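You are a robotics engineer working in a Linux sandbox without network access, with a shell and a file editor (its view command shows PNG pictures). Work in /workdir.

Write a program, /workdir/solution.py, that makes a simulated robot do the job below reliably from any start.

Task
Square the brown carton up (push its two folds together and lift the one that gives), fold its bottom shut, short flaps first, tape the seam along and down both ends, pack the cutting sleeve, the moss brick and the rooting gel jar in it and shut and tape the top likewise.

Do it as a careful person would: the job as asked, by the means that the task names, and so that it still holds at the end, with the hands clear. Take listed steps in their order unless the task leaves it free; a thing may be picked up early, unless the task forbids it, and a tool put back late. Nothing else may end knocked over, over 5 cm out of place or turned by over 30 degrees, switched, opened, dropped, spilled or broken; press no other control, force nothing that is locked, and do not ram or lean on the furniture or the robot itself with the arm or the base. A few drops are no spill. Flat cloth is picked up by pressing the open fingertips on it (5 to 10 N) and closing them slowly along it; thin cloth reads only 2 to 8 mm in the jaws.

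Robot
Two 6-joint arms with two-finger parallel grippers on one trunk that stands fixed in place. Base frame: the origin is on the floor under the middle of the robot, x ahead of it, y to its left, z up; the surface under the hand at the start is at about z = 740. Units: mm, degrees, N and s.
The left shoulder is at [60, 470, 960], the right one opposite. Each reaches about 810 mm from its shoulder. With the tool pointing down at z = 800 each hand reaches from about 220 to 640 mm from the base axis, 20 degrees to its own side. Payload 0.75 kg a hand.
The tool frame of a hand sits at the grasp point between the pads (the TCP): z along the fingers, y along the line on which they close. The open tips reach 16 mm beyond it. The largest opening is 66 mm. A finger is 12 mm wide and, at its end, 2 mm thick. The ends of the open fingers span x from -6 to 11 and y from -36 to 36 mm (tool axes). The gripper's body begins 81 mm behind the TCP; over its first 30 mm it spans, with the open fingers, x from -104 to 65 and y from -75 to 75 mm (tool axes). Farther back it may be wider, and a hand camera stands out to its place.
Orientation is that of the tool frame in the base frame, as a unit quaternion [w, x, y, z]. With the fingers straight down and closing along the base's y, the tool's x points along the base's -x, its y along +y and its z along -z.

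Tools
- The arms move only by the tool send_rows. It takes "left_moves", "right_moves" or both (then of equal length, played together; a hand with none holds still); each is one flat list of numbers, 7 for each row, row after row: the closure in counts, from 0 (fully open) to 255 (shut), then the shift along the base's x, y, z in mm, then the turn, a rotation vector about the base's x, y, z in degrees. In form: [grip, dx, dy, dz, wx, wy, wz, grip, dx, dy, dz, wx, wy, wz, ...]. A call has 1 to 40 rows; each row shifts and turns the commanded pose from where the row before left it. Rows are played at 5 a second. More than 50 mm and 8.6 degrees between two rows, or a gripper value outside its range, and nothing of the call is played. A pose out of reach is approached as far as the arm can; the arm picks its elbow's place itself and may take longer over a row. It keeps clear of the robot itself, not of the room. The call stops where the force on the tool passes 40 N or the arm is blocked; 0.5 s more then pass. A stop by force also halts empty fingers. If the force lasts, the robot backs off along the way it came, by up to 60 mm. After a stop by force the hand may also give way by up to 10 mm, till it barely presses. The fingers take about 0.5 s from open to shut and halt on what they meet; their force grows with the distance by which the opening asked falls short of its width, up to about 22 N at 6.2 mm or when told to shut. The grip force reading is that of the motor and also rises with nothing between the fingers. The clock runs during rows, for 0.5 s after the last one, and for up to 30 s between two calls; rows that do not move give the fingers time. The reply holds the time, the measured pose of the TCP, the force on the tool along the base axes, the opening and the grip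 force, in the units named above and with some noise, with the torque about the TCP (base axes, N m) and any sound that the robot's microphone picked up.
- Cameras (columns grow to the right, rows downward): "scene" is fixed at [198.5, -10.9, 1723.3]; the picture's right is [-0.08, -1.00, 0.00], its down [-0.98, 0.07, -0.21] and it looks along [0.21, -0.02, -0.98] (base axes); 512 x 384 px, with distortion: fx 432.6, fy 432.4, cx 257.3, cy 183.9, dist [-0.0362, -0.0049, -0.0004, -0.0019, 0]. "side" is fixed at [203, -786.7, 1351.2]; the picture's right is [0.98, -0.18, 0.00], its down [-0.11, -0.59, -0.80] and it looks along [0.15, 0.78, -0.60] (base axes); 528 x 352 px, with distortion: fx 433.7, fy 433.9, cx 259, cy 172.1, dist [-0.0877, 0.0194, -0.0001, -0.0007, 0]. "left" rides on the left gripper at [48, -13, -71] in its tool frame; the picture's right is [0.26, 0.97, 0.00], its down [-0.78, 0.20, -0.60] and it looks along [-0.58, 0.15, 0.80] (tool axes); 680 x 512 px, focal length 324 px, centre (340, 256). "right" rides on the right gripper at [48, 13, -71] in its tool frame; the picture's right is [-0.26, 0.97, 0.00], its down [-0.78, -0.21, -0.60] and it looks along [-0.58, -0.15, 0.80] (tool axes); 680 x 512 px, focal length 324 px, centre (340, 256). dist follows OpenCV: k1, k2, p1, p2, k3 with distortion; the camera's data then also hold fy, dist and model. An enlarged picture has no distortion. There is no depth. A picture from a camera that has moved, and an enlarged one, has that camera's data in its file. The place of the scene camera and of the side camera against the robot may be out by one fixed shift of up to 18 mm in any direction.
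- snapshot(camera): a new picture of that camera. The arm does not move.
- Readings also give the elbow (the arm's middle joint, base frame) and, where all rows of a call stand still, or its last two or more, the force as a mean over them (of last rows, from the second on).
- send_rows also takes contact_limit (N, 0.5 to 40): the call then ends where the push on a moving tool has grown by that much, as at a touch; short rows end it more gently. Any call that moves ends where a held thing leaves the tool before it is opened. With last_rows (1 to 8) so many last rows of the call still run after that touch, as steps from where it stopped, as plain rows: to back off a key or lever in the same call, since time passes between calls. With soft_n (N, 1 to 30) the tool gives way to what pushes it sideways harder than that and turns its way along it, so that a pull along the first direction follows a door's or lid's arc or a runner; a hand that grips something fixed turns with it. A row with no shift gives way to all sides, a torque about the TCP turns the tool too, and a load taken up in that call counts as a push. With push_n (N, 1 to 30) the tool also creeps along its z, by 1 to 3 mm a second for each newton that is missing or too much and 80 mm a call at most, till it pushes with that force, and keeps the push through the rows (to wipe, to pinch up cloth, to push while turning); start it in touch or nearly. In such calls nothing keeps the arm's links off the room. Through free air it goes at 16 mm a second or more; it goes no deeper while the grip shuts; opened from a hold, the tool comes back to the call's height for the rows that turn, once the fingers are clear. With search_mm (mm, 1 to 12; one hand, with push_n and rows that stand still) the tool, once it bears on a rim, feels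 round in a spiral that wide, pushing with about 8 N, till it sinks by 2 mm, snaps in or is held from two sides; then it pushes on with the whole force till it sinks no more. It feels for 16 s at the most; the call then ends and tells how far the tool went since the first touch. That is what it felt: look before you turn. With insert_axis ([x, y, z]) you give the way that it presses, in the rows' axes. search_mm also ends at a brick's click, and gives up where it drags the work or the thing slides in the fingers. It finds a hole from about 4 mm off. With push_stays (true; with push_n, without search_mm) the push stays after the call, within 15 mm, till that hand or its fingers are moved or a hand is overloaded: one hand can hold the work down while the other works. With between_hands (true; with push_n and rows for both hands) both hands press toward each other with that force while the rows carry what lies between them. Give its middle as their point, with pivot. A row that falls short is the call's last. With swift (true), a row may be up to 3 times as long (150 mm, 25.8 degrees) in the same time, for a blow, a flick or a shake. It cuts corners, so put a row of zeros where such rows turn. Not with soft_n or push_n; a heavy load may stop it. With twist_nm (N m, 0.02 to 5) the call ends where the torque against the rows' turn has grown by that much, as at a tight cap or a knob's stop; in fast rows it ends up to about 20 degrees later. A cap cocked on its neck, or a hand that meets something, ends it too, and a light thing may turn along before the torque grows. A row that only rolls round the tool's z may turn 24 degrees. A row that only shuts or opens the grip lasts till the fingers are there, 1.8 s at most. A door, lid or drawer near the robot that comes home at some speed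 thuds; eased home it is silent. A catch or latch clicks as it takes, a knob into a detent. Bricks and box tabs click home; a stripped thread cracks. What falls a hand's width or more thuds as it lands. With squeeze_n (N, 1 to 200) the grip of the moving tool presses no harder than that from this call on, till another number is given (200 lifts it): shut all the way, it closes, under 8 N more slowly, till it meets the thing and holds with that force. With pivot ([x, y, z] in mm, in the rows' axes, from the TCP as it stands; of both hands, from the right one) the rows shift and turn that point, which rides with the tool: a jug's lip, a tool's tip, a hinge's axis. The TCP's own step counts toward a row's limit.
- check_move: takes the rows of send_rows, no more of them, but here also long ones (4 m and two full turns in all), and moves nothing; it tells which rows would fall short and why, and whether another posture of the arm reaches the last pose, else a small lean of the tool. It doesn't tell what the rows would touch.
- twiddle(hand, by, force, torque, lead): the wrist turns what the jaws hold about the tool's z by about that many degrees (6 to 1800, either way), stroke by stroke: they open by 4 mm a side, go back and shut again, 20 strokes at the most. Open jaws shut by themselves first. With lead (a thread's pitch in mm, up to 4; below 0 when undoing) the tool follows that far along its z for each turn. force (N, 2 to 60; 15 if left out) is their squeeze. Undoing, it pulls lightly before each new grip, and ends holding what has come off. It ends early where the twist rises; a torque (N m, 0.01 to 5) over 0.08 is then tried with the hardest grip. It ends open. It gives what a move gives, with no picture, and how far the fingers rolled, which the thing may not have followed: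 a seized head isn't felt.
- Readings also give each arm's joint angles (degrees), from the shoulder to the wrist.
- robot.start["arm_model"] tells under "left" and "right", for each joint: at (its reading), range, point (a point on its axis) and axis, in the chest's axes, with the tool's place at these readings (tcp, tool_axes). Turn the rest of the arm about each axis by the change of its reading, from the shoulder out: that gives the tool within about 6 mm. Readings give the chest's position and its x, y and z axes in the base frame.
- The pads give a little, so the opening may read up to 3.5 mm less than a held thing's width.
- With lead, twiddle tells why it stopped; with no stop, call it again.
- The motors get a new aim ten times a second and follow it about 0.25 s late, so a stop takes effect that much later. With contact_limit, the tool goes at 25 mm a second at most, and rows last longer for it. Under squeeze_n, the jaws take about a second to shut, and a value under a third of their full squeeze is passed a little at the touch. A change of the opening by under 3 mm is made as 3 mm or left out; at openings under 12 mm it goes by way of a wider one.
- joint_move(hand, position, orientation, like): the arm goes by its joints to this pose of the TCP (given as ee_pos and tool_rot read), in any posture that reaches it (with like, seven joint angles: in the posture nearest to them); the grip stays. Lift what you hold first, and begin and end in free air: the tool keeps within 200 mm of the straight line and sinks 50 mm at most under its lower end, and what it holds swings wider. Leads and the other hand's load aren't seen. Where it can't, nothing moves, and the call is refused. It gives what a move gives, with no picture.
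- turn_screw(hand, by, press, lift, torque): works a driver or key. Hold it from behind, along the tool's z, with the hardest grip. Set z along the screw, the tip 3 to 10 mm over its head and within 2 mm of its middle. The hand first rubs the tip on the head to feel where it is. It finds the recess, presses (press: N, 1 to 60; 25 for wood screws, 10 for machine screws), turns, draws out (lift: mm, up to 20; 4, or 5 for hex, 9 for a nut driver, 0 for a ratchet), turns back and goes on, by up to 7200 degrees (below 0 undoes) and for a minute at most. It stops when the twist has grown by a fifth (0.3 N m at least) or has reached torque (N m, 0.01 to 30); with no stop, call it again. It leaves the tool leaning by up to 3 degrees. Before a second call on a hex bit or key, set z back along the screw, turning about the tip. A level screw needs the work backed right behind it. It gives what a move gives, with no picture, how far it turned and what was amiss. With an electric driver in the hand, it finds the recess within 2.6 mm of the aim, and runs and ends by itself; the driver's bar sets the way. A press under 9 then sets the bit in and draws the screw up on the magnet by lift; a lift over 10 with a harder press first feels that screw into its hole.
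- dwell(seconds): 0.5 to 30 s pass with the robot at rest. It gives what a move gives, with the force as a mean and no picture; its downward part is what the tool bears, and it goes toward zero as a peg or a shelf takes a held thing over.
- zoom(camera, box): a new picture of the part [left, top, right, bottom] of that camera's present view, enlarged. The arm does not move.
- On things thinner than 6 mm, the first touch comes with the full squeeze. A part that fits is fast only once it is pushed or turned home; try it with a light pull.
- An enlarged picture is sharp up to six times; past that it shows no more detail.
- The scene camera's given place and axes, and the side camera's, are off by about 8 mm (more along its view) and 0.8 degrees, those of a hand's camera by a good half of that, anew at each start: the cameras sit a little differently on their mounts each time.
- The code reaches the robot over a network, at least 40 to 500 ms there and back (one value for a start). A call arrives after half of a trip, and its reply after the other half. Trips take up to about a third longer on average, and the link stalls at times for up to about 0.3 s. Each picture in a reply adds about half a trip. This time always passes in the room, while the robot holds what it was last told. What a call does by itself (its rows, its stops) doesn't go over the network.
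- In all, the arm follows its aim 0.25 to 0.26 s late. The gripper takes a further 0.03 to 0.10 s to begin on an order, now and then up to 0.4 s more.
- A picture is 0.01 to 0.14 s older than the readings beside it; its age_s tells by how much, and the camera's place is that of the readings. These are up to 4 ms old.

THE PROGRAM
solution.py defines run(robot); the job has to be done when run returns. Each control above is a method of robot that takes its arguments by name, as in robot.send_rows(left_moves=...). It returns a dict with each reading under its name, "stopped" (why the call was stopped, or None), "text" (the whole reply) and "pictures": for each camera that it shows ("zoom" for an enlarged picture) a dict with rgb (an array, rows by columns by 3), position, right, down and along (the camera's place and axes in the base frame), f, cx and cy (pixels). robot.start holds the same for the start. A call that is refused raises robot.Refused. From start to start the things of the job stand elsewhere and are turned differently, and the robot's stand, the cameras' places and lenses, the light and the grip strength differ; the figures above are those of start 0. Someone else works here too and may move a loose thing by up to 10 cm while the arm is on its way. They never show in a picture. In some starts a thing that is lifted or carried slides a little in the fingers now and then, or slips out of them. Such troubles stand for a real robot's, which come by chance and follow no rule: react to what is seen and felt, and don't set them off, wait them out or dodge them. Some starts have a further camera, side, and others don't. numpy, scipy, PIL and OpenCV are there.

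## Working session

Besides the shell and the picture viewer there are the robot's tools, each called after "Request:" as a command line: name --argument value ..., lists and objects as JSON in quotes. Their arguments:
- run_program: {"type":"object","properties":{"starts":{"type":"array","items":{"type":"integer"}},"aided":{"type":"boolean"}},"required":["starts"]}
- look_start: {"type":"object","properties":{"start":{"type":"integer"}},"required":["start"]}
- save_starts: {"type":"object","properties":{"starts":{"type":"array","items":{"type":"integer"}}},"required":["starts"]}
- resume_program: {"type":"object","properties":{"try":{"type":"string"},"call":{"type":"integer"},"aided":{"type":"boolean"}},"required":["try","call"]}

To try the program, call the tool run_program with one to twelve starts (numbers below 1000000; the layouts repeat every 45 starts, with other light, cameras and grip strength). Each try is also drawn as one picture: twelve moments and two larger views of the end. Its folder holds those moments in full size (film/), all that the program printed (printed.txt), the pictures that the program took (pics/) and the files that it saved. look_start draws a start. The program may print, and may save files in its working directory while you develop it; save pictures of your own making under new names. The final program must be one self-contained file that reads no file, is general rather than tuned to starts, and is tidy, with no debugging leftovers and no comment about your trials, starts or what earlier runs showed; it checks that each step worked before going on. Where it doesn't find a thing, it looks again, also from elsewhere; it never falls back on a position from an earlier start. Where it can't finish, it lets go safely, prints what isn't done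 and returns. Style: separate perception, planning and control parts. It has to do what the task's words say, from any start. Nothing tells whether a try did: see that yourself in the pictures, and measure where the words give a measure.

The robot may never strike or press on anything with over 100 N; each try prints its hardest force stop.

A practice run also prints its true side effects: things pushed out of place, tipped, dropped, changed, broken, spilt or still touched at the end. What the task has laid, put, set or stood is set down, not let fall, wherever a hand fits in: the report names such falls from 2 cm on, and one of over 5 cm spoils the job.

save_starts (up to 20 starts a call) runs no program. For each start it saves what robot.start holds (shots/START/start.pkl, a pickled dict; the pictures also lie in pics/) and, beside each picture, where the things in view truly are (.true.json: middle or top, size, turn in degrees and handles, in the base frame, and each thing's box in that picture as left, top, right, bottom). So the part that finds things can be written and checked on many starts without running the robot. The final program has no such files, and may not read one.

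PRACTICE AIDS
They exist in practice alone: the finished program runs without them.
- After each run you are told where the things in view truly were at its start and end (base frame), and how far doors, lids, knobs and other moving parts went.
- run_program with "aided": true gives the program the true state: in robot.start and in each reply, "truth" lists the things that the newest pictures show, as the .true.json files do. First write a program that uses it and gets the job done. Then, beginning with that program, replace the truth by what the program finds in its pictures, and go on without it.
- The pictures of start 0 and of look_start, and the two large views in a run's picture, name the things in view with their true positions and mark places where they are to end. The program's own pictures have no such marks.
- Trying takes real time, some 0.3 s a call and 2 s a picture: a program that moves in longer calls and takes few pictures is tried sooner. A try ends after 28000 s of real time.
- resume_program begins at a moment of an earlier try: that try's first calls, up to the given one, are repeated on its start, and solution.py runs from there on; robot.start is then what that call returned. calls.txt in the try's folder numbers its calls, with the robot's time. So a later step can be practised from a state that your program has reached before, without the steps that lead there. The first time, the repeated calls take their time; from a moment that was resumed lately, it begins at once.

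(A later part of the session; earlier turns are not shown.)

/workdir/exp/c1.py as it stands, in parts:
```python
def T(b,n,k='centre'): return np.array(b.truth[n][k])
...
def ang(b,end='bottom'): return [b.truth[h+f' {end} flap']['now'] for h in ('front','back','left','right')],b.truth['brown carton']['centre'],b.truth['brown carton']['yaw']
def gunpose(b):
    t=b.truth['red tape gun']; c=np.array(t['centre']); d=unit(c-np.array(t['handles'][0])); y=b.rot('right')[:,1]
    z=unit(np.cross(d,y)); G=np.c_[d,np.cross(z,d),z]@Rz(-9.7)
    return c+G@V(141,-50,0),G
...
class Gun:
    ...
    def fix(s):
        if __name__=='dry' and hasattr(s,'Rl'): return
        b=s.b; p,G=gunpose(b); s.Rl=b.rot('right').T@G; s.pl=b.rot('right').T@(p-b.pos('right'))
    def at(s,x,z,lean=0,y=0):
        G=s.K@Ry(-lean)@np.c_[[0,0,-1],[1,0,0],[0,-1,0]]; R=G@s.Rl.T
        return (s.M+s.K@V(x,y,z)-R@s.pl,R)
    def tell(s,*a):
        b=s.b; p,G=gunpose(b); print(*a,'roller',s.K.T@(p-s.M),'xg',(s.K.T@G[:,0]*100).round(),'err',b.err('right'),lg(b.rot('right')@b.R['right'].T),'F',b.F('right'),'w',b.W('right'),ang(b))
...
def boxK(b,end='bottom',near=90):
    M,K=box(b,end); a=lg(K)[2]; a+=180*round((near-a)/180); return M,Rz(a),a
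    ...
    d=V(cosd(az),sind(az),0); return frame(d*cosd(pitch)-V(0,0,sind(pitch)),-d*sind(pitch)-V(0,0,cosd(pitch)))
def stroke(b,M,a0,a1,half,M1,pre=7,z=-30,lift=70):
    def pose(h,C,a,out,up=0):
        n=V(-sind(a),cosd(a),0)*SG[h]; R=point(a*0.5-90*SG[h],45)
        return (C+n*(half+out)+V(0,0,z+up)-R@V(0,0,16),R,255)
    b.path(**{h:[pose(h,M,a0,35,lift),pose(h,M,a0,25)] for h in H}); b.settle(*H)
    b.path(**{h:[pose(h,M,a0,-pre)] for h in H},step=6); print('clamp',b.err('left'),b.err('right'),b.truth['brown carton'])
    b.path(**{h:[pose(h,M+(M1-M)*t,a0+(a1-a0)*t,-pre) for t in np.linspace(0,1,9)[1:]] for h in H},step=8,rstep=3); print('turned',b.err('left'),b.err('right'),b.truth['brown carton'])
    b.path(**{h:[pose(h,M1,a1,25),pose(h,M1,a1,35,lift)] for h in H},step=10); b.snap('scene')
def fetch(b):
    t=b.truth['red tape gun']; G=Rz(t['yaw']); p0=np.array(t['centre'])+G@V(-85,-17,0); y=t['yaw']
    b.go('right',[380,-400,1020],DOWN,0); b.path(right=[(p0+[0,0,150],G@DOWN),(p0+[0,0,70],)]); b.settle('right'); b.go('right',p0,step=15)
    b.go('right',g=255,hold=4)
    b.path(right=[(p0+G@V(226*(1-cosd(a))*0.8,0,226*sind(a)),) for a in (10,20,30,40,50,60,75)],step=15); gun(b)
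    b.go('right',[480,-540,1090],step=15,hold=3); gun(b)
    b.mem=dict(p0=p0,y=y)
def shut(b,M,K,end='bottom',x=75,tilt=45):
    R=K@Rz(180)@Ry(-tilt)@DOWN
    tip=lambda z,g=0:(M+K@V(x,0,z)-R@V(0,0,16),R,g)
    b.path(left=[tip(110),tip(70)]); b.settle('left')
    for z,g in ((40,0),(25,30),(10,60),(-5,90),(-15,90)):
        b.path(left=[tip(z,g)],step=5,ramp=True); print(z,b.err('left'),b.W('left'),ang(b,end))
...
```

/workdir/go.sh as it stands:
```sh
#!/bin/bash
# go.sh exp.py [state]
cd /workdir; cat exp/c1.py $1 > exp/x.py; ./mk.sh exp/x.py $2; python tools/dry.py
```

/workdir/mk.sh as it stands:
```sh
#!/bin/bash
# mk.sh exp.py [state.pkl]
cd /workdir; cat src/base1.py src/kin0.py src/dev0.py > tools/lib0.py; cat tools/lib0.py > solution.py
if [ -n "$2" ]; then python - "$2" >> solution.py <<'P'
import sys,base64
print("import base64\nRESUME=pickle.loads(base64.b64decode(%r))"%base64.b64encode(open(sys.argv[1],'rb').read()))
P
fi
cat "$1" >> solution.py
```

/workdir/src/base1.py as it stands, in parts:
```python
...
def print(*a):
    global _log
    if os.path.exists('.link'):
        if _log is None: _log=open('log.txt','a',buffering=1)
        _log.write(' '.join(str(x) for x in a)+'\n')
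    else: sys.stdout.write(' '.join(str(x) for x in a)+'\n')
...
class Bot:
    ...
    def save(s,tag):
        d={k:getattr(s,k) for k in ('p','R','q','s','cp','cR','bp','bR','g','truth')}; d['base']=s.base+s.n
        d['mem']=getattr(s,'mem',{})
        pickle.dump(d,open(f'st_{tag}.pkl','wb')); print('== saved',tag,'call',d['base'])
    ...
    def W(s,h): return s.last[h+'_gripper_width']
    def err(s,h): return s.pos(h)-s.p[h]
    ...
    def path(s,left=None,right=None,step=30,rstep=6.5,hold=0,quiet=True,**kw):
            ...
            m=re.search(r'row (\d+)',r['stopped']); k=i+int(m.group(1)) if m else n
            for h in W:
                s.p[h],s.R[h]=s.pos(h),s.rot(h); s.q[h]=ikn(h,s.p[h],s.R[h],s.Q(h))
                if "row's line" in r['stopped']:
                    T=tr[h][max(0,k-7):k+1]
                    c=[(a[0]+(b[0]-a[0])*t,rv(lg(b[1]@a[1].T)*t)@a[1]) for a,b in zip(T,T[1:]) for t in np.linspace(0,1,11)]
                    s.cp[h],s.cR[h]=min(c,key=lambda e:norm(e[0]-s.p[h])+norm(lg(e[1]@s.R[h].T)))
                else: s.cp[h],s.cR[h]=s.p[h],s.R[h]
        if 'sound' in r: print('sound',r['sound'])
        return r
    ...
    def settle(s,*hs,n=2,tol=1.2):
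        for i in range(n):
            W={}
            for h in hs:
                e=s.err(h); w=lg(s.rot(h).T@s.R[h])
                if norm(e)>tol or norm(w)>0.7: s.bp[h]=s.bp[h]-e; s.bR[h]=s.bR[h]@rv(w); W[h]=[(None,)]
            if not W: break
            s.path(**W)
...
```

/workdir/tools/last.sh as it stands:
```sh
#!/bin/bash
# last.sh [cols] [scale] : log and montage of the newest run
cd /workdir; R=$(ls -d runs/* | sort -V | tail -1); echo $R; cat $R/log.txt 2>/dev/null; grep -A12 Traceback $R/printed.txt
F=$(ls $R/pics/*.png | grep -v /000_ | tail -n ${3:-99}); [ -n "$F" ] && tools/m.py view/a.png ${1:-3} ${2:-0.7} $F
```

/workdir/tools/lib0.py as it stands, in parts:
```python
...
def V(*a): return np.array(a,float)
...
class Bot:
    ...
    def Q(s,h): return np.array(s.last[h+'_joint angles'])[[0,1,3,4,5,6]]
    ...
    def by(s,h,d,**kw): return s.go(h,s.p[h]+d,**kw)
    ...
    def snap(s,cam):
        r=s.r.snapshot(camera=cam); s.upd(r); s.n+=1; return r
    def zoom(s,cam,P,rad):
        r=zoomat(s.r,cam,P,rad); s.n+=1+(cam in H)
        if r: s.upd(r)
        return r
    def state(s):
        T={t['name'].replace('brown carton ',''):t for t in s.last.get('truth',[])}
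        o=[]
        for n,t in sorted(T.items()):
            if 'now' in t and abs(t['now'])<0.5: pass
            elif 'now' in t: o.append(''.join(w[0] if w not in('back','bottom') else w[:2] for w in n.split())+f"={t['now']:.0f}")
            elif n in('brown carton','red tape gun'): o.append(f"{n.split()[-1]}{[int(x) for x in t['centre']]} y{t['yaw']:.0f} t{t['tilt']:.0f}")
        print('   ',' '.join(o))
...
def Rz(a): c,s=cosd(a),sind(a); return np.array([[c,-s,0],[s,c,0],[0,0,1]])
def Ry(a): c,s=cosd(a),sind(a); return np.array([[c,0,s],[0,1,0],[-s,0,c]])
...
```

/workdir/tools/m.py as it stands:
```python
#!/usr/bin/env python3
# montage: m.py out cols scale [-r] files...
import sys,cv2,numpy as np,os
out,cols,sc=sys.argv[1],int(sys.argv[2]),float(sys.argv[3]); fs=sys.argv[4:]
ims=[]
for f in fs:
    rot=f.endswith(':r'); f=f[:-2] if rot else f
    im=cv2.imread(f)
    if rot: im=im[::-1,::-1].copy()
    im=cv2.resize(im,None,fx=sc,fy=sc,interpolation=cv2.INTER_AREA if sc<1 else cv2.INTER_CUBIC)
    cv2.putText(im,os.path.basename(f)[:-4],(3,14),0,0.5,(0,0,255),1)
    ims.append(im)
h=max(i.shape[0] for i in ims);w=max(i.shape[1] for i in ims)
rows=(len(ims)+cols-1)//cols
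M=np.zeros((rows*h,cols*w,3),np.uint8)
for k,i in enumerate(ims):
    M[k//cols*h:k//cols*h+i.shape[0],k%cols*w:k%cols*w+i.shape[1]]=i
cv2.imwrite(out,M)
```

```bash
cd /workdir; R=runs/045_start43; cut -c1-230 $R/log.txt; ls $R/pics | grep png | tr '\n' ' '; tools/m.py view/a.png 3 0.7 $(ls $R/pics/*zoom.png) $(ls $R/pics/*right.png | tail -2) $(ls $R/pics/*left.png | tail -1)
```

```text
    babof=90 baw=91 carton[416, -21, 866] y152 t90 fbof=90 ftf=1 lbof=93 lw=89 rbof=99 rw=89
[379.  -88.5 917. ] -28.0
clamp [10.   9.3 -2.7] [-2.2 -4.6 -5.1] {'name': 'brown carton', 'centre': [421.0, -19.0, 866.0], 'size': [220.0, 101.0, 4.0], 'yaw': 151.0, 'tilt': 90, 'foot_top_z': [816.0, 917.0]}
turned [-3.8  0.9 -5. ] [ 11.2 -12.3  -1. ] {'name': 'brown carton', 'centre': [312.0, -18.0, 866.0], 'size': [220.0, 101.0, 4.0], 'yaw': -138.0, 'tilt': 90, 'foot_top_z': [816.0, 917.0]}
[360.5 -73.  917. ] 43.99999999999998
clamp [10.9  7.   1.1] [-5.6 -1.6 -5.3] {'name': 'brown carton', 'centre': [313.0, -13.0, 866.0], 'size': [220.0, 101.0, 4.0], 'yaw': -137.0, 'tilt': 90, 'foot_top_z': [816.0, 917.0]}
turned [ 9.5  9.6 -3.9] [ 1.  -8.1 -4.5] {'name': 'brown carton', 'centre': [267.0, -30.0, 866.0], 'size': [220.0, 101.0, 4.0], 'yaw': -93.0, 'tilt': 90, 'foot_top_z': [816.0, 917.0]}
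[343.5 -35.  917. ] 87.99999999999999
== saved along call 217
40 [-0.  -0.8  0.2] 65.9 ([90.4, 90.4, 92.1, 99.0], [267.0, -30.0, 866.0], -92.0)
25 [-0.2 -0.8 -0.4] 57.9 ([90.4, 90.4, 92.1, 99.0], [267.0, -30.0, 866.0], -92.0)
10 [-0.8 -1.  -0.6] 51.0 ([90.4, 90.4, 92.1, 99.0], [267.0, -30.0, 866.0], -92.0)
-5 [ 2.5 -3.8  9.6] 41.9 ([90.4, 90.4, 92.0, 99.0], [267.0, -30.0, 866.0], -92.0)
-15 [ 3.3 -5.1 19.3] 41.9 ([90.4, 90.4, 91.9, 99.0], [267.0, -30.0, 866.0], -92.0)
  roller [ 609.5 -620.2  757.1] xg [ 34.  -2. -94.] tilt 70 beta 110.9 in tool [-89.  -35.9 223.8]
  roller [ 559.7 -580.5  853.7] xg [ 32.  -3. -95.] tilt 72 beta 110.4 in tool [-86.6 -38.6 224.3]
== saved gun call 234
beside roller [-169.6   -0.2   -7. ] xg [ 99.   0. -17.] err [ 0.1 -0.2 -0.2] [ 0.5  0.2 -0. ] F [-1.1  0.2 -6.6] w 21.8 ([90.3, 90.5, 91.9, 99.0], [267.0, -30.0, 866.0], -92.0)
== saved beside call 238
-128 roller [-127.3   -1.3  -45.4] xg [ 98.   0. -18.] err [ 1.7  0.8 -0. ] [-0.1 -0.2  0.1] F [ 2.7 -0.8  0.1] w 22.0 ([90.3, 90.5, 92.1, 99.0], [267.0, -30.0, 866.0], -92.0)
-122 roller [-125.5    3.9  -57.1] xg [ 97.   2. -23.] err [1.4 0.6 0.6] [ 0.2 -0.1  0.1] F [ 2.5 -1.6 -1.4] w 22.8 ([90.3, 90.5, 92.3, 98.9], [267.0, -30.0, 866.0], -92.0)
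-118 roller [-125.3    4.5  -62.7] xg [ 97.   3. -25.] err [ 1.4 -1.8 -0.2] [-0.3  0.4 -0.1] F [ 1.6 -7.7  1. ] w 22.9 ([90.3, 90.5, 92.5, 98.9], [267.0, -30.0, 866.0], -92.0)
-114 roller [-122.3    4.5  -62.7] xg [ 97.   2. -25.] err [ 1.7 -2.2 -0.2] [-0.4  0.3  0. ] F [ 1.  -6.9  0.2] w 23.0 ([90.3, 90.6, 92.8, 98.9], [263.0, -22.0, 867.0], -95.0)
-110 roller [-119.2    5.   -64. ] xg [ 97.   3. -26.] err [ 1.3 -2.4  0.2] [-0.5  0.5 -0.4] F [ 2.3 -8.8  0.3] w 23.0 ([90.2, 90.6, 93.3, 98.8], [263.0, -19.0, 866.0], -95.0)
-104 roller [-112.3    5.1  -62.7] xg [ 97.   3. -25.] err [ 1.  -2.2  0.1] [-0.4  0.4 -0.1] F [ 1.2 -8.7 -1.1] w 23.1 ([90.2, 90.7, 94.0, 98.6], [264.0, -12.0, 866.0], -96.0)
251_scene.png 259_scene.png 266_scene.png 274_left.png 284_right.png 288_right.png 293_side.png 294_zoom.png 301_side.png 302_zoom.png 308_side.png 309_zoom.png 315_side.png 316_zoom.png 323_side.png 324_zoom.png 330_side.png 331_zoom.png 
```

View /workdir/view/a.png

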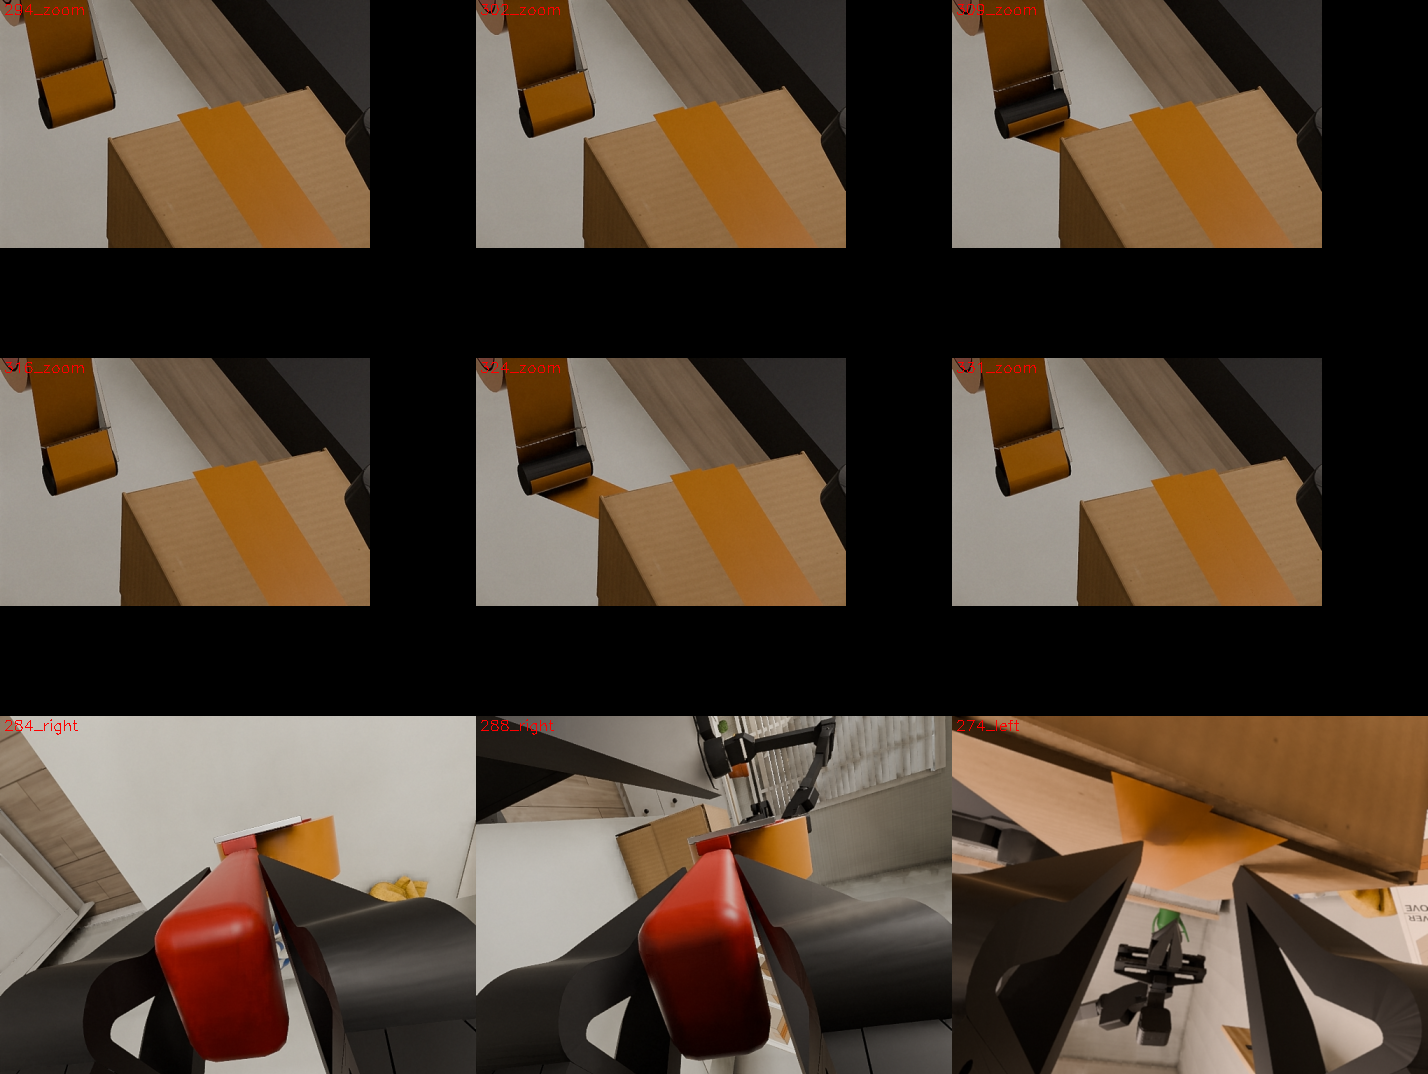

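```bash
cd /workdir; R=runs/045_start43; ls $R/film; tail -32 $R/calls.txt | cut -c1-150
```

```text
00_319s.png
01_337s.png
02_356s.png
03_375s.png
04_400s.png
05_425s.png
06_441s.png
07_455s.png
08_481s.png
09_507s.png
10_535s.png
11_555s.png
249 510.7 s send_rows
250 510.8 s snapshot
251 510.9 s zoom
252 512.9 s send_rows
253 514.7 s send_rows
254 517.1 s send_rows
255 519.1 s send_rows
256 520.9 s send_rows
257 521.0 s snapshot
258 521.1 s zoom
259 522.9 s send_rows
260 524.9 s send_rows
261 527.3 s send_rows
262 529.3 s send_rows
263 531.2 s send_rows
264 531.3 s snapshot
265 531.4 s zoom
266 533.2 s send_rows
267 535.4 s send_rows
268 537.8 s send_rows
269 539.8 s send_rows
270 541.6 s send_rows
271 541.7 s snapshot
272 542.1 s zoom
273 543.9 s send_rows
274 546.3 s send_rows
275 548.7 s send_rows
276 550.9 s send_rows
277 552.7 s send_rows
278 552.8 s snapshot
279 552.9 s zoom
280 554.7 s send_rows
```

View /workdir/runs/045_start43/film.png

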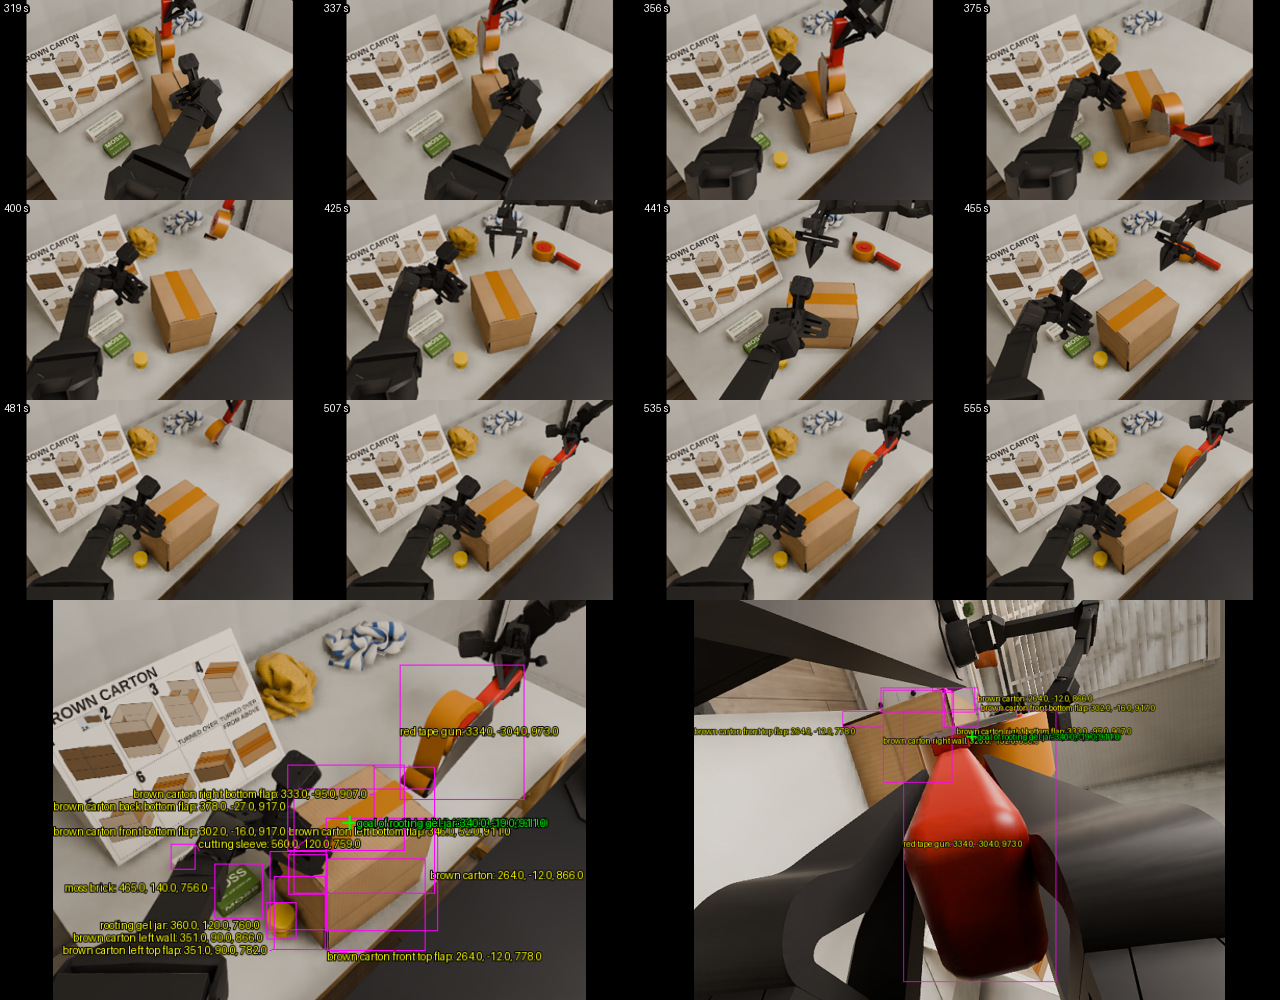

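```bash
cd /workdir; cat > exp/e26.py <<'E'
def run(robot):
    b=Bot(robot); b.snap('scene'); b.state()
    b.by('right',[110,-60,20],step=15); b.zoom('right',V(330,-132,880),110); b.snap('right')
E
./go.sh exp/e26.py
```

```text
dry ok
```

Request:
resume_program --try "045_start43" --call 280 --aided true

```text
start 43: the program ran to its end; ended at 558 s after 5 calls; force stops 0; side effects: swap carton back bottom is still touched; tape gun is still touched; picture: runs/046_start43/film.png
truly, at the start (base frame, mm): brown carton middle [430.0, -145.0, 742.0], turned -90.0 degrees; cutting sleeve middle [560.0, 120.0, 759.0], turned -90.0 degrees; brown carton inside top [385.0, -145.0, 818.0], turned -90.0 degrees; moss brick middle [460.0, 120.0, 756.0], turned -90.0 degrees; rooting gel jar middle [360.0, 120.0, 760.0], turned -90.0 degrees; brown carton front bottom flap middle [341.0, -145.0, 742.0], turned to 0.0 degrees (shut 90.0, open 0.0); brown carton left bottom flap middle [345.0, -110.0, 748.0], turned to 0.0 degrees (shut 90.0, open 0.0); brown carton back bottom flap middle [341.0, -295.0, 751.0], turned to 0.0 degrees (shut 90.0, open 0.0); brown carton left wall middle [430.0, -110.0, 748.0], turned to 2.0 degrees (shut 90.0, open 0.0); brown carton back wall middle [430.0, -295.0, 751.0], turned to 178.0 degrees (shut 90.0, open 0.0); brown carton front top flap middle [519.0, -145.0, 742.0], turned to 0.0 degrees (shut 90.0, open 0.0); brown carton left top flap middle [515.0, -110.0, 748.0], turned to 0.0 degrees (shut 90.0, open 0.0); brown carton back top flap middle [519.0, -295.0, 751.0], turned to 0.0 degrees (shut 90.0, open 0.0); red tape gun middle [470.0, -560.0, 769.0], turned 0.0 degrees
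truly, at the end (base frame, mm): brown carton middle [264.0, -12.0, 866.0], turned -96.0 degrees; cutting sleeve middle [560.0, 120.0, 759.0], turned -90.0 degrees; brown carton inside top [340.0, -19.0, 911.0], turned -96.0 degrees; moss brick middle [465.0, 140.0, 756.0], turned -91.0 degrees; rooting gel jar middle [360.0, 120.0, 760.0], turned -90.0 degrees; brown carton left bottom flap middle [346.0, 52.0, 911.0], turned to 94.0 degrees (shut 90.0, open 0.0); brown carton back bottom flap middle [378.0, -27.0, 917.0], turned to 90.7 degrees (shut 90.0, open 0.0); brown carton front bottom flap middle [302.0, -16.0, 917.0], turned to 90.2 degrees (shut 90.0, open 0.0); brown carton left wall middle [351.0, 90.0, 866.0], turned to 88.6 degrees (shut 90.0, open 0.0); brown carton back wall middle [416.0, -31.0, 866.0], turned to 91.4 degrees (shut 90.0, open 0.0); red tape gun middle [442.0, -357.0, 992.0], turned 90.0 degrees; brown carton right bottom flap middle [333.0, -95.0, 907.0], turned to 98.6 degrees (shut 90.0, open 0.0); brown carton left top flap middle [351.0, 90.0, 782.0], turned to 0.1 degrees (shut 90.0, open 0.0); brown carton back top flap middle [415.0, -30.0, 778.0], turned to 1.0 degrees (shut 90.0, open 0.0); brown carton front top flap middle [264.0, -12.0, 778.0], turned to 0.5 degrees (shut 90.0, open 0.0); brown carton right wall middle [329.0, -132.0, 866.0], turned to 88.6 degrees (shut 90.0, open 0.0)
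truly, parts that move: brown carton front bottom flap turns from 90 (shut) to 0 (open) degrees: 0 at the start, 0 to 90.5 on the way, 90.2 at the end; brown carton left bottom flap turns from 90 (shut) to 0 (open) degrees: 0 at the start, 0 to 94 on the way, 94 at the end; brown carton back bottom flap turns from 90 (shut) to 0 (open) degrees: 0 at the start, 0 to 90.7 on the way, 90.7 at the end; brown carton left wall turns from 90 (shut) to 0 (open) degrees: 2 at the start, 2 to 88.6 on the way, 88.6 at the end; brown carton back wall turns from 90 (shut) to 0 (open) degrees: 178 at the start, 91.4 to 178 on the way, 91.4 at the end; brown carton front top flap turns from 90 (shut) to 0 (open) degrees: 0 at the start, 0 to 0.6 on the way, 0.5 at the end; brown carton left top flap turns from 90 (shut) to 0 (open) degrees: 0 at the start, 0 to 0.1 on the way, 0.1 at the end; brown carton back top flap turns from 90 (shut) to 0 (open) degrees: 0 at the start, 0 to 1 on the way, 1 at the end
```

```bash
cd /workdir; tools/last.sh 2 0.9 2
```

```text
runs/046_start43
    babof=91 baw=91 carton[264, -12, 866] y-96 t90 fbof=90 ftf=0 lbof=94 lw=89 gun[334, -297, 972] y90 t91 rbof=99 rw=89
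```

View /workdir/view/a.png

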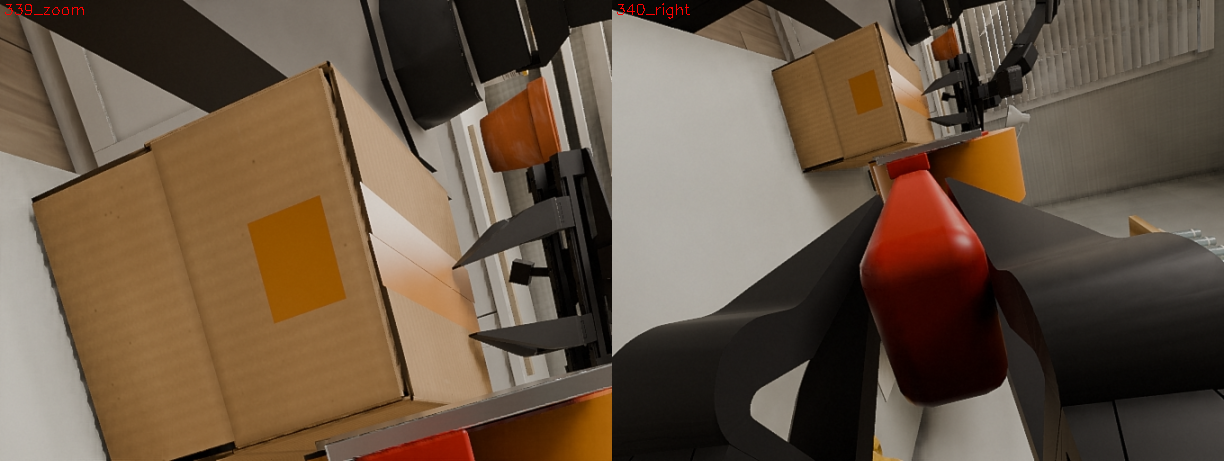

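```bash
cd /workdir
python - <<'P'
s=open('/workdir/exp/c1.py').read()
s=s.replace("def stroke(b,M,a0,a1,half,M1,pre=7,z=-30,lift=70):","def stroke(b,M,a0,a1,half,M1,pre=4,z=-30,lift=70):")
s=s.replace("b.path(**{h:[pose(h,M,a0,-pre)] for h in H},step=6)","b.path(**{h:[pose(h,M,a0,3),pose(h,M,a0,-pre,5),pose(h,M,a0,-pre,12)] for h in H},step=6)")
s=s.replace("a0+(a1-a0)*t,-pre) for t","a0+(a1-a0)*t,-pre,12) for t")
s=s.replace("b.path(**{h:[pose(h,M1,a1,25),pose","b.path(**{h:[pose(h,M1,a1,-pre,2),pose(h,M1,a1,25),pose")
open('/workdir/exp/c1.py','w').write(s)
s=open('/workdir/src/base1.py').read()
s=s.replace("if 'sound' in r: print('sound',r['sound'])","for l in r['text'].splitlines():\n            if re.search('sound|hear|micro',l): print('SOUND',l)")
open('/workdir/src/base1.py','w').write(s)
P
cat > exp/e27.py <<'E'
def run(robot):
    b=Bot(robot); b.snap('scene'); b.state()
    M,K,a=boxK(b,near=0); print(M,a); M1=V(385,-80,M[2])
    stroke(b,M,a,45,78.5,M1,lift=110)
    M,K,a=boxK(b,near=45); print(M,a)
    if __name__=='dry': M,a=M1,45
    stroke(b,M,a-90,0,113.5,M1,lift=110)
    M,K,a=boxK(b); print(M,a); b.save('along')
    if __name__=='dry': M,K=M1,Rz(90)
    shut(b,M,K); b.snap('left'); fetch(b); b.save('gun')
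    if __name__=='dry': return
    M,K,a=boxK(b); g=Gun(b,M,K)
    b.path(right=[g.at(-200,80,40),g.at(25,45,35)],step=15); b.settle('right'); g.fix(); g.tell('above'); b.snap('left'); b.save('above')
    def roll(*L,**k):
        for x,z,l in L:
            b.path(right=[g.at(x,z,l)],step=4,rstep=2,**k)
            p,G=gunpose(b); m,_,_=boxK(b); print(x,z,l,'roller',K.T@(p-m),'lean',round(math.degrees(math.asin((K.T@G)[0,0]))),'err',K.T@b.err('right'),'L',K.T@b.err('left'),'w',b.W('right'),'box',K.T@(m-M),ang(b)[0][:2])
    def look(): b.zoom('side',M+K@V(-70,0,0),110)
    roll((25,2,35),(-20,2,35),(-100,2,35)); look(); b.snap('left'); b.save('edge')
    roll((-112,6,50),(-118,8,70),(-118,8,87)); look()
    roll((-117,0,87),(-116,-10,87),(-116,-25,87),(-116,-50,87)); look(); b.save('down')
    roll((-135,-50,87)); look(); roll((-140,-55,65)); look(); roll((-140,-60,45)); look(); roll((-180,-50,45)); look()
    b.path(right=[g.at(-200,-10,80,-110)],step=15); b.zoom('right',M+K@V(-113,0,-30),130)
E
./go.sh exp/e27.py runs/039_start43/st_creased.pkl
```

```text
dry ok
```

Request:
resume_program --try "039_start43" --call 121 --aided true

```text
start 43: the program crashed; ended at 320 s after 32 calls; force stops 0; side effects: swap carton back bottom is still touched; swap carton front bottom is still touched; tape gun is still touched; picture: runs/047_start43/film.png
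truly, at the start (base frame, mm): brown carton middle [430.0, -145.0, 742.0], turned -90.0 degrees; cutting sleeve middle [560.0, 120.0, 759.0], turned -90.0 degrees; brown carton inside top [385.0, -145.0, 818.0], turned -90.0 degrees; moss brick middle [460.0, 120.0, 756.0], turned -90.0 degrees; rooting gel jar middle [360.0, 120.0, 760.0], turned -90.0 degrees; brown carton front bottom flap middle [341.0, -145.0, 742.0], turned to 0.0 degrees (shut 90.0, open 0.0); brown carton left bottom flap middle [345.0, -110.0, 748.0], turned to 0.0 degrees (shut 90.0, open 0.0); brown carton back bottom flap middle [341.0, -295.0, 751.0], turned to 0.0 degrees (shut 90.0, open 0.0); brown carton left wall middle [430.0, -110.0, 748.0], turned to 2.0 degrees (shut 90.0, open 0.0); brown carton back wall middle [430.0, -295.0, 751.0], turned to 178.0 degrees (shut 90.0, open 0.0); brown carton front top flap middle [519.0, -145.0, 742.0], turned to 0.0 degrees (shut 90.0, open 0.0); brown carton left top flap middle [515.0, -110.0, 748.0], turned to 0.0 degrees (shut 90.0, open 0.0); brown carton back top flap middle [519.0, -295.0, 751.0], turned to 0.0 degrees (shut 90.0, open 0.0); red tape gun middle [470.0, -560.0, 769.0], turned 0.0 degrees
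truly, at the end (base frame, mm): brown carton middle [259.0, -73.0, 866.0], turned -92.0 degrees; cutting sleeve middle [560.0, 120.0, 759.0], turned -90.0 degrees; brown carton inside top [336.0, -75.0, 911.0], turned -92.0 degrees; moss brick middle [465.0, 140.0, 756.0], turned -91.0 degrees; rooting gel jar middle [360.0, 120.0, 760.0], turned -90.0 degrees; brown carton left bottom flap middle [337.0, -3.0, 912.0], turned to 91.1 degrees (shut 90.0, open 0.0); brown carton left wall middle [339.0, 35.0, 866.0], turned to 88.6 degrees (shut 90.0, open 0.0); brown carton back bottom flap middle [374.0, -79.0, 917.0], turned to 90.4 degrees (shut 90.0, open 0.0); brown carton front bottom flap middle [297.0, -74.0, 918.0], turned to 89.2 degrees (shut 90.0, open 0.0); red tape gun middle [515.0, -525.0, 986.0], turned -5.0 degrees; brown carton back wall middle [413.0, -80.0, 866.0], turned to 91.4 degrees (shut 90.0, open 0.0); brown carton right bottom flap middle [335.0, -151.0, 907.0], turned to 98.9 degrees (shut 90.0, open 0.0); brown carton left top flap middle [339.0, 35.0, 782.0], turned to 0.1 degrees (shut 90.0, open 0.0); brown carton back top flap middle [412.0, -80.0, 778.0], turned to 0.9 degrees (shut 90.0, open 0.0); brown carton front top flap middle [259.0, -73.0, 778.0], turned to -0.5 degrees (shut 90.0, open 0.0); carton leaflet middle [760.0, 50.0, 873.0], turned -90.0 degrees
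truly, parts that move: brown carton front bottom flap turns from 90 (shut) to 0 (open) degrees: 0 at the start, -0.9 to 89.2 on the way, 89.2 at the end; brown carton left bottom flap turns from 90 (shut) to 0 (open) degrees: 0 at the start, 0 to 154.7 on the way, 91.1 at the end; brown carton back bottom flap turns from 90 (shut) to 0 (open) degrees: 0 at the start, -1.5 to 90.5 on the way, 90.4 at the end; brown carton left wall turns from 90 (shut) to 0 (open) degrees: 2 at the start, 2 to 135 on the way, 88.6 at the end; brown carton back wall turns from 90 (shut) to 0 (open) degrees: 178 at the start, 45 to 178 on the way, 91.4 at the end; brown carton front top flap turns from 90 (shut) to 0 (open) degrees: 0 at the start, -2.1 to 2.1 on the way, -0.5 at the end; brown carton left top flap turns from 90 (shut) to 0 (open) degrees: 0 at the start, 0 to 0.1 on the way, 0.1 at the end; brown carton back top flap turns from 90 (shut) to 0 (open) degrees: 0 at the start, -1.3 to 3 on the way, 0.9 at the end
Traceback (most recent call last):
  File "solution.py", line 263, in run
    b.path(right=[g.at(-200,80,40),g.at(25,45,35)],step=15); b.settle('right'); g.fix(); g.tell('above'); b.snap('left'); b.save('above')
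    ~~~~~~^^^^^^^^^^^^^^^^^^^^^^^^^^^^^^^^^^^^^^^^^^^^^^^^^
  File "solution.py", line 82, in path
    rr={h:s.aim(h,p+d*k/n,rv(w*k/n)@R) for h,(p,R,d,w,g0,g) in seg.items()}
          ~~~~~^^^^^^^^^^^^^^^^^^^^^^^
  File "solution.py", line 65, in aim
    if (q<QLO).any() or (q>QHI).any(): raise RuntimeError(f'limit {h} {p} {q}')
                                       ^^^^^^^^^^^^^^^^^^^^^^^^^^^^^^^^^^^^^^^^
RuntimeError: limit right [ 330.8 -413.7 1195.5] [-10.6  -2.6  76.5  41.6 126.4   3.9]
```

```bash
cd /workdir; R=$(ls -d runs/* | sort -V | tail -1); cut -c1-200 $R/log.txt; tools/m.py view/a.png 4 0.6 $(ls $R/pics/*zoom.png) $(ls $R/pics/*left.png | tail -3)
```

```text
    babof=53 batf=2 baw=90 carton[415, -22, 866] y152 t90 fbof=51 ftf=-1 lbof=88 lw=90 rbof=99 rw=90
[378.5 -89.5 917. ] -28.0
clamp [7.6 5.8 0.6] [-2.7 -2.2 -4.3] {'name': 'brown carton', 'centre': [422.0, -22.0, 866.0], 'size': [220.0, 101.0, 4.0], 'yaw': 150.0, 'tilt': 90, 'foot_top_z': [816.0, 917.0]}
turned [-2.8  0.5 -2.4] [  6.5 -10.2  -1. ] {'name': 'brown carton', 'centre': [299.0, -61.0, 866.0], 'size': [220.0, 101.0, 4.0], 'yaw': -138.0, 'tilt': 90, 'foot_top_z': [816.0, 917.0]}
[ 348. -119.  917.] 43.0
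clamp [ 7.   5.9 -1.3] [-2.2 -2.4 -4.9] {'name': 'brown carton', 'centre': [300.0, -59.0, 867.0], 'size': [220.0, 101.0, 4.0], 'yaw': -137.0, 'tilt': 90, 'foot_top_z': [816.0, 918.0]}
turned [ 6.4  6.6 -4.2] [ 2.3 -6.1 -2.6] {'name': 'brown carton', 'centre': [259.0, -72.0, 866.0], 'size': [220.0, 101.0, 4.0], 'yaw': -92.0, 'tilt': 90, 'foot_top_z': [816.0, 917.0]}
[334.5 -76.5 917. ] 89.0
== saved along call 136
40 [ 1.9 -0.7  2.2] 66.0 ([50.5, 52.5, 88.1, 99.0], [258.0, -73.0, 866.0], -91.0)
25 [ 1.6 -0.8  6.1] 58.4 ([60.4, 61.2, 88.5, 99.0], [259.0, -73.0, 866.0], -92.0)
10 [ 1.6 -2.4  9.9] 50.4 ([72.7, 73.8, 89.0, 98.9], [259.0, -73.0, 866.0], -92.0)
-5 [ 2.2 -3.  12.6] 42.8 ([85.7, 87.3, 89.5, 98.9], [259.0, -73.0, 866.0], -92.0)
-15 [ 3.8 -5.  19.8] 42.6 ([89.0, 90.3, 90.0, 98.9], [259.0, -73.0, 866.0], -92.0)
  roller [ 598.8 -611.4  757.5] xg [ 33.  -1. -94.] tilt 71 beta 110.2 in tool [-86.2 -34.5 223.3]
  roller [ 559.7 -578.   853.4] xg [ 32.  -2. -95.] tilt 72 beta 109.8 in tool [-84.6 -36.9 224.6]
== saved gun call 153ls: cannot access 'runs/047_start43/pics/*zoom.png': No such file or directory
```

View /workdir/view/a.png

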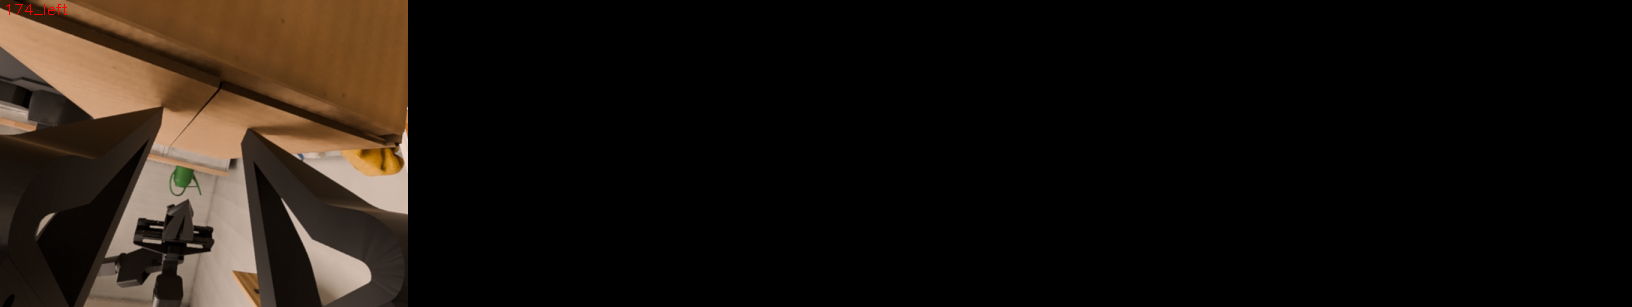

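```bash
cd /workdir; R=runs/047_start43; ls $R/film; sed -n 121,137p $R/calls.txt | tr '\n' ';'; tools/m.py view/a.png 3 0.6 $(ls $R/pics/*scene.png | grep -v 000_) $(ls $R/film/* | sed -n 8,10p)
```

```text
00_0s.png
01_18s.png
02_35s.png
03_52s.png
04_99s.png
05_119s.png
06_176s.png
07_208s.png
08_244s.png
09_258s.png
10_290s.png
11_320s.png
121 257.9 s snapshot;122 258.0 s snapshot;123 262.8 s send_rows;124 263.8 s send_rows;125 264.6 s send_rows;126 266.9 s send_rows;127 270.7 s send_rows;128 274.5 s send_rows;129 274.6 s snapshot;130 278.1 s send_rows;131 278.9 s send_rows;132 279.9 s send_rows;133 282.1 s send_rows;134 286.5 s send_rows;135 290.3 s send_rows;136 290.4 s snapshot;137 292.2 s send_rows;
```

View /workdir/view/a.png

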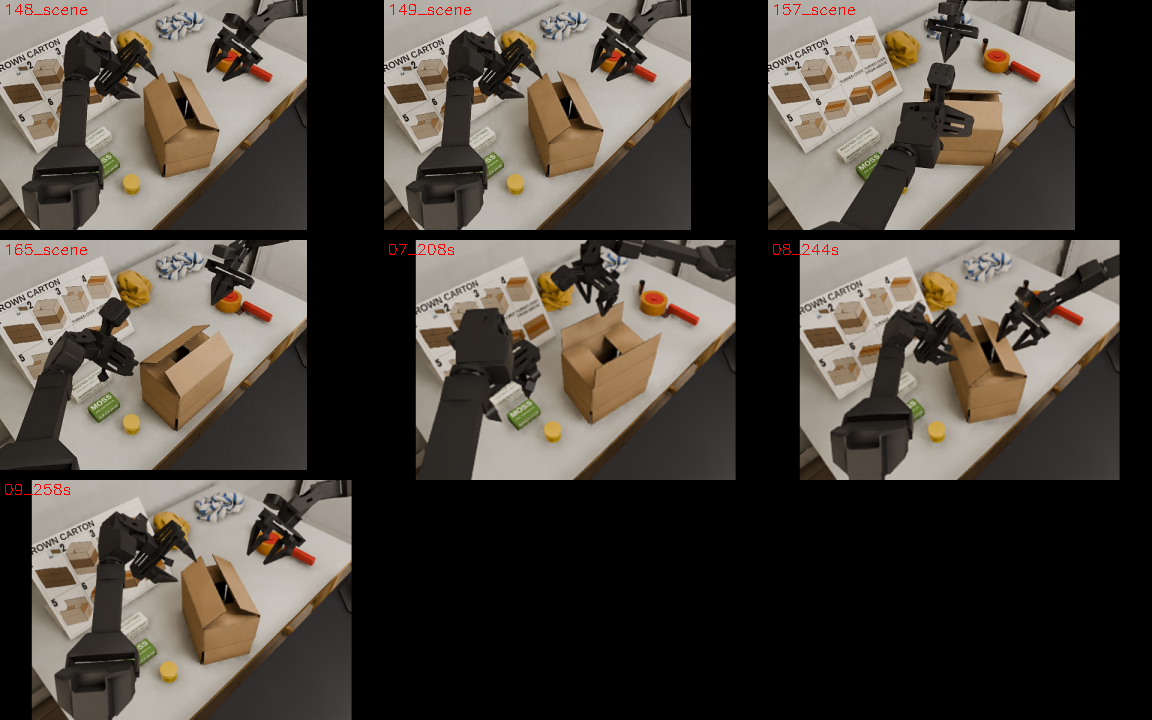

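```bash
cd /workdir; python - <<'P'
s=open('/workdir/exp/c1.py').read()
s=s.replace("if __name__=='dry' and hasattr(s,'Rl'): return","if __name__=='dry': s.Rl=Ry(-110); s.pl=V(-85,-37,224.6); return")
s+='''
def roller(b,g,end='bottom'):
    def roll(*L,**k):
        for x,z,l in L:
            b.path(right=[g.at(x,z,l)],step=4,rstep=2,**k); K=g.K
            p,G=gunpose(b); m,_,_=boxK(b,end); print(x,z,l,'roller',K.T@(p-m),'lean',round(math.degrees(math.atan2((K.T@G)[0,0],-G[2,0]))),'err',K.T@b.err('right'),'L',K.T@b.err('left'),'w',b.W('right'),'box',K.T@(m-g.M),ang(b,end)[0][:2])
    return roll
'''
open('/workdir/exp/c1.py','w').write(s)
P
cat > exp/e28.py <<'E'
def run(robot):
    b=Bot(robot); b.snap('scene'); b.state()
    M,K,a=boxK(b); g=Gun(b,M,K); roll=roller(b,g)
    b.path(right=[g.at(-160,20,50,-80),g.at(-100,45,50),g.at(25,45,40)],step=15); b.settle('right'); g.fix(); g.tell('above',b.Q('right')); b.snap('left'); b.save('above')
    def look(): b.zoom('side',M+K@V(-70,0,0),110)
    roll((25,0,40),(-20,0,40),(-100,0,45)); look(); b.snap('left'); b.save('edge')
    roll((-112,6,55),(-118,8,70),(-118,8,87)); look()
    roll((-117,0,87),(-116,-10,87),(-116,-25,87),(-116,-50,87)); look(); b.save('down')
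    roll((-135,-50,87)); look(); roll((-140,-55,65)); look(); roll((-140,-60,45)); look(); roll((-180,-50,55)); look()
    b.path(right=[g.at(-200,-10,80,-110)],step=15); b.zoom('right',M+K@V(-113,0,-30),130)
E
./go.sh exp/e28.py runs/047_start43/st_gun.pkl
```

```text
dry ok
```

Request:
resume_program --try "047_start43" --call 153 --aided true

```text
start 43: the program ran to its end; ended at 377 s after 36 calls; force stops 0; side effects: swap carton back bottom is still touched; swap carton front bottom is still touched; tape gun is still touched; picture: runs/048_start43/film.png
truly, at the start (base frame, mm): brown carton middle [430.0, -145.0, 742.0], turned -90.0 degrees; cutting sleeve middle [560.0, 120.0, 759.0], turned -90.0 degrees; brown carton inside top [385.0, -145.0, 818.0], turned -90.0 degrees; moss brick middle [460.0, 120.0, 756.0], turned -90.0 degrees; rooting gel jar middle [360.0, 120.0, 760.0], turned -90.0 degrees; brown carton front bottom flap middle [341.0, -145.0, 742.0], turned to 0.0 degrees (shut 90.0, open 0.0); brown carton left bottom flap middle [345.0, -110.0, 748.0], turned to 0.0 degrees (shut 90.0, open 0.0); brown carton back bottom flap middle [341.0, -295.0, 751.0], turned to 0.0 degrees (shut 90.0, open 0.0); brown carton left wall middle [430.0, -110.0, 748.0], turned to 2.0 degrees (shut 90.0, open 0.0); brown carton back wall middle [430.0, -295.0, 751.0], turned to 178.0 degrees (shut 90.0, open 0.0); brown carton front top flap middle [519.0, -145.0, 742.0], turned to 0.0 degrees (shut 90.0, open 0.0); brown carton left top flap middle [515.0, -110.0, 748.0], turned to 0.0 degrees (shut 90.0, open 0.0); brown carton back top flap middle [519.0, -295.0, 751.0], turned to 0.0 degrees (shut 90.0, open 0.0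); red tape gun middle [470.0, -560.0, 769.0], turned 0.0 degrees
truly, at the end (base frame, mm): brown carton middle [259.0, -73.0, 866.0], turned -92.0 degrees; cutting sleeve middle [560.0, 120.0, 759.0], turned -90.0 degrees; brown carton inside top [336.0, -75.0, 911.0], turned -92.0 degrees; moss brick middle [465.0, 140.0, 756.0], turned -91.0 degrees; rooting gel jar middle [360.0, 120.0, 760.0], turned -90.0 degrees; brown carton left bottom flap middle [337.0, -3.0, 911.0], turned to 94.0 degrees (shut 90.0, open 0.0); brown carton left wall middle [339.0, 35.0, 866.0], turned to 88.6 degrees (shut 90.0, open 0.0); brown carton back bottom flap middle [374.0, -79.0, 917.0], turned to 90.7 degrees (shut 90.0, open 0.0); brown carton front bottom flap middle [297.0, -74.0, 917.0], turned to 89.8 degrees (shut 90.0, open 0.0); red tape gun middle [432.0, -409.0, 986.0], turned 89.0 degrees; brown carton back wall middle [413.0, -80.0, 866.0], turned to 91.4 degrees (shut 90.0, open 0.0); brown carton right bottom flap middle [335.0, -151.0, 907.0], turned to 98.9 degrees (shut 90.0, open 0.0); brown carton left top flap middle [339.0, 35.0, 782.0], turned to 0.1 degrees (shut 90.0, open 0.0); brown carton back top flap middle [412.0, -80.0, 778.0], turned to 0.9 degrees (shut 90.0, open 0.0); brown carton front top flap middle [259.0, -73.0, 778.0], turned to -0.4 degrees (shut 90.0, open 0.0); brown carton right wall middle [333.0, -188.0, 866.0], turned to 88.6 degrees (shut 90.0, open 0.0)
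truly, parts that move: brown carton front bottom flap turns from 90 (shut) to 0 (open) degrees: 0 at the start, 0 to 90.3 on the way, 89.8 at the end; brown carton left bottom flap turns from 90 (shut) to 0 (open) degrees: 0 at the start, 0 to 94 on the way, 94 at the end; brown carton back bottom flap turns from 90 (shut) to 0 (open) degrees: 0 at the start, 0 to 90.7 on the way, 90.7 at the end; brown carton left wall turns from 90 (shut) to 0 (open) degrees: 2 at the start, 2 to 89.9 on the way, 88.6 at the end; brown carton back wall turns from 90 (shut) to 0 (open) degrees: 178 at the start, 90.1 to 178 on the way, 91.4 at the end; brown carton front top flap turns from 90 (shut) to 0 (open) degrees: 0 at the start, -1.1 to 0 on the way, -0.4 at the end; brown carton left top flap turns from 90 (shut) to 0 (open) degrees: 0 at the start, 0 to 0.1 on the way, 0.1 at the end; brown carton back top flap turns from 90 (shut) to 0 (open) degrees: 0 at the start, 0 to 1.9 on the way, 0.9 at the end
```

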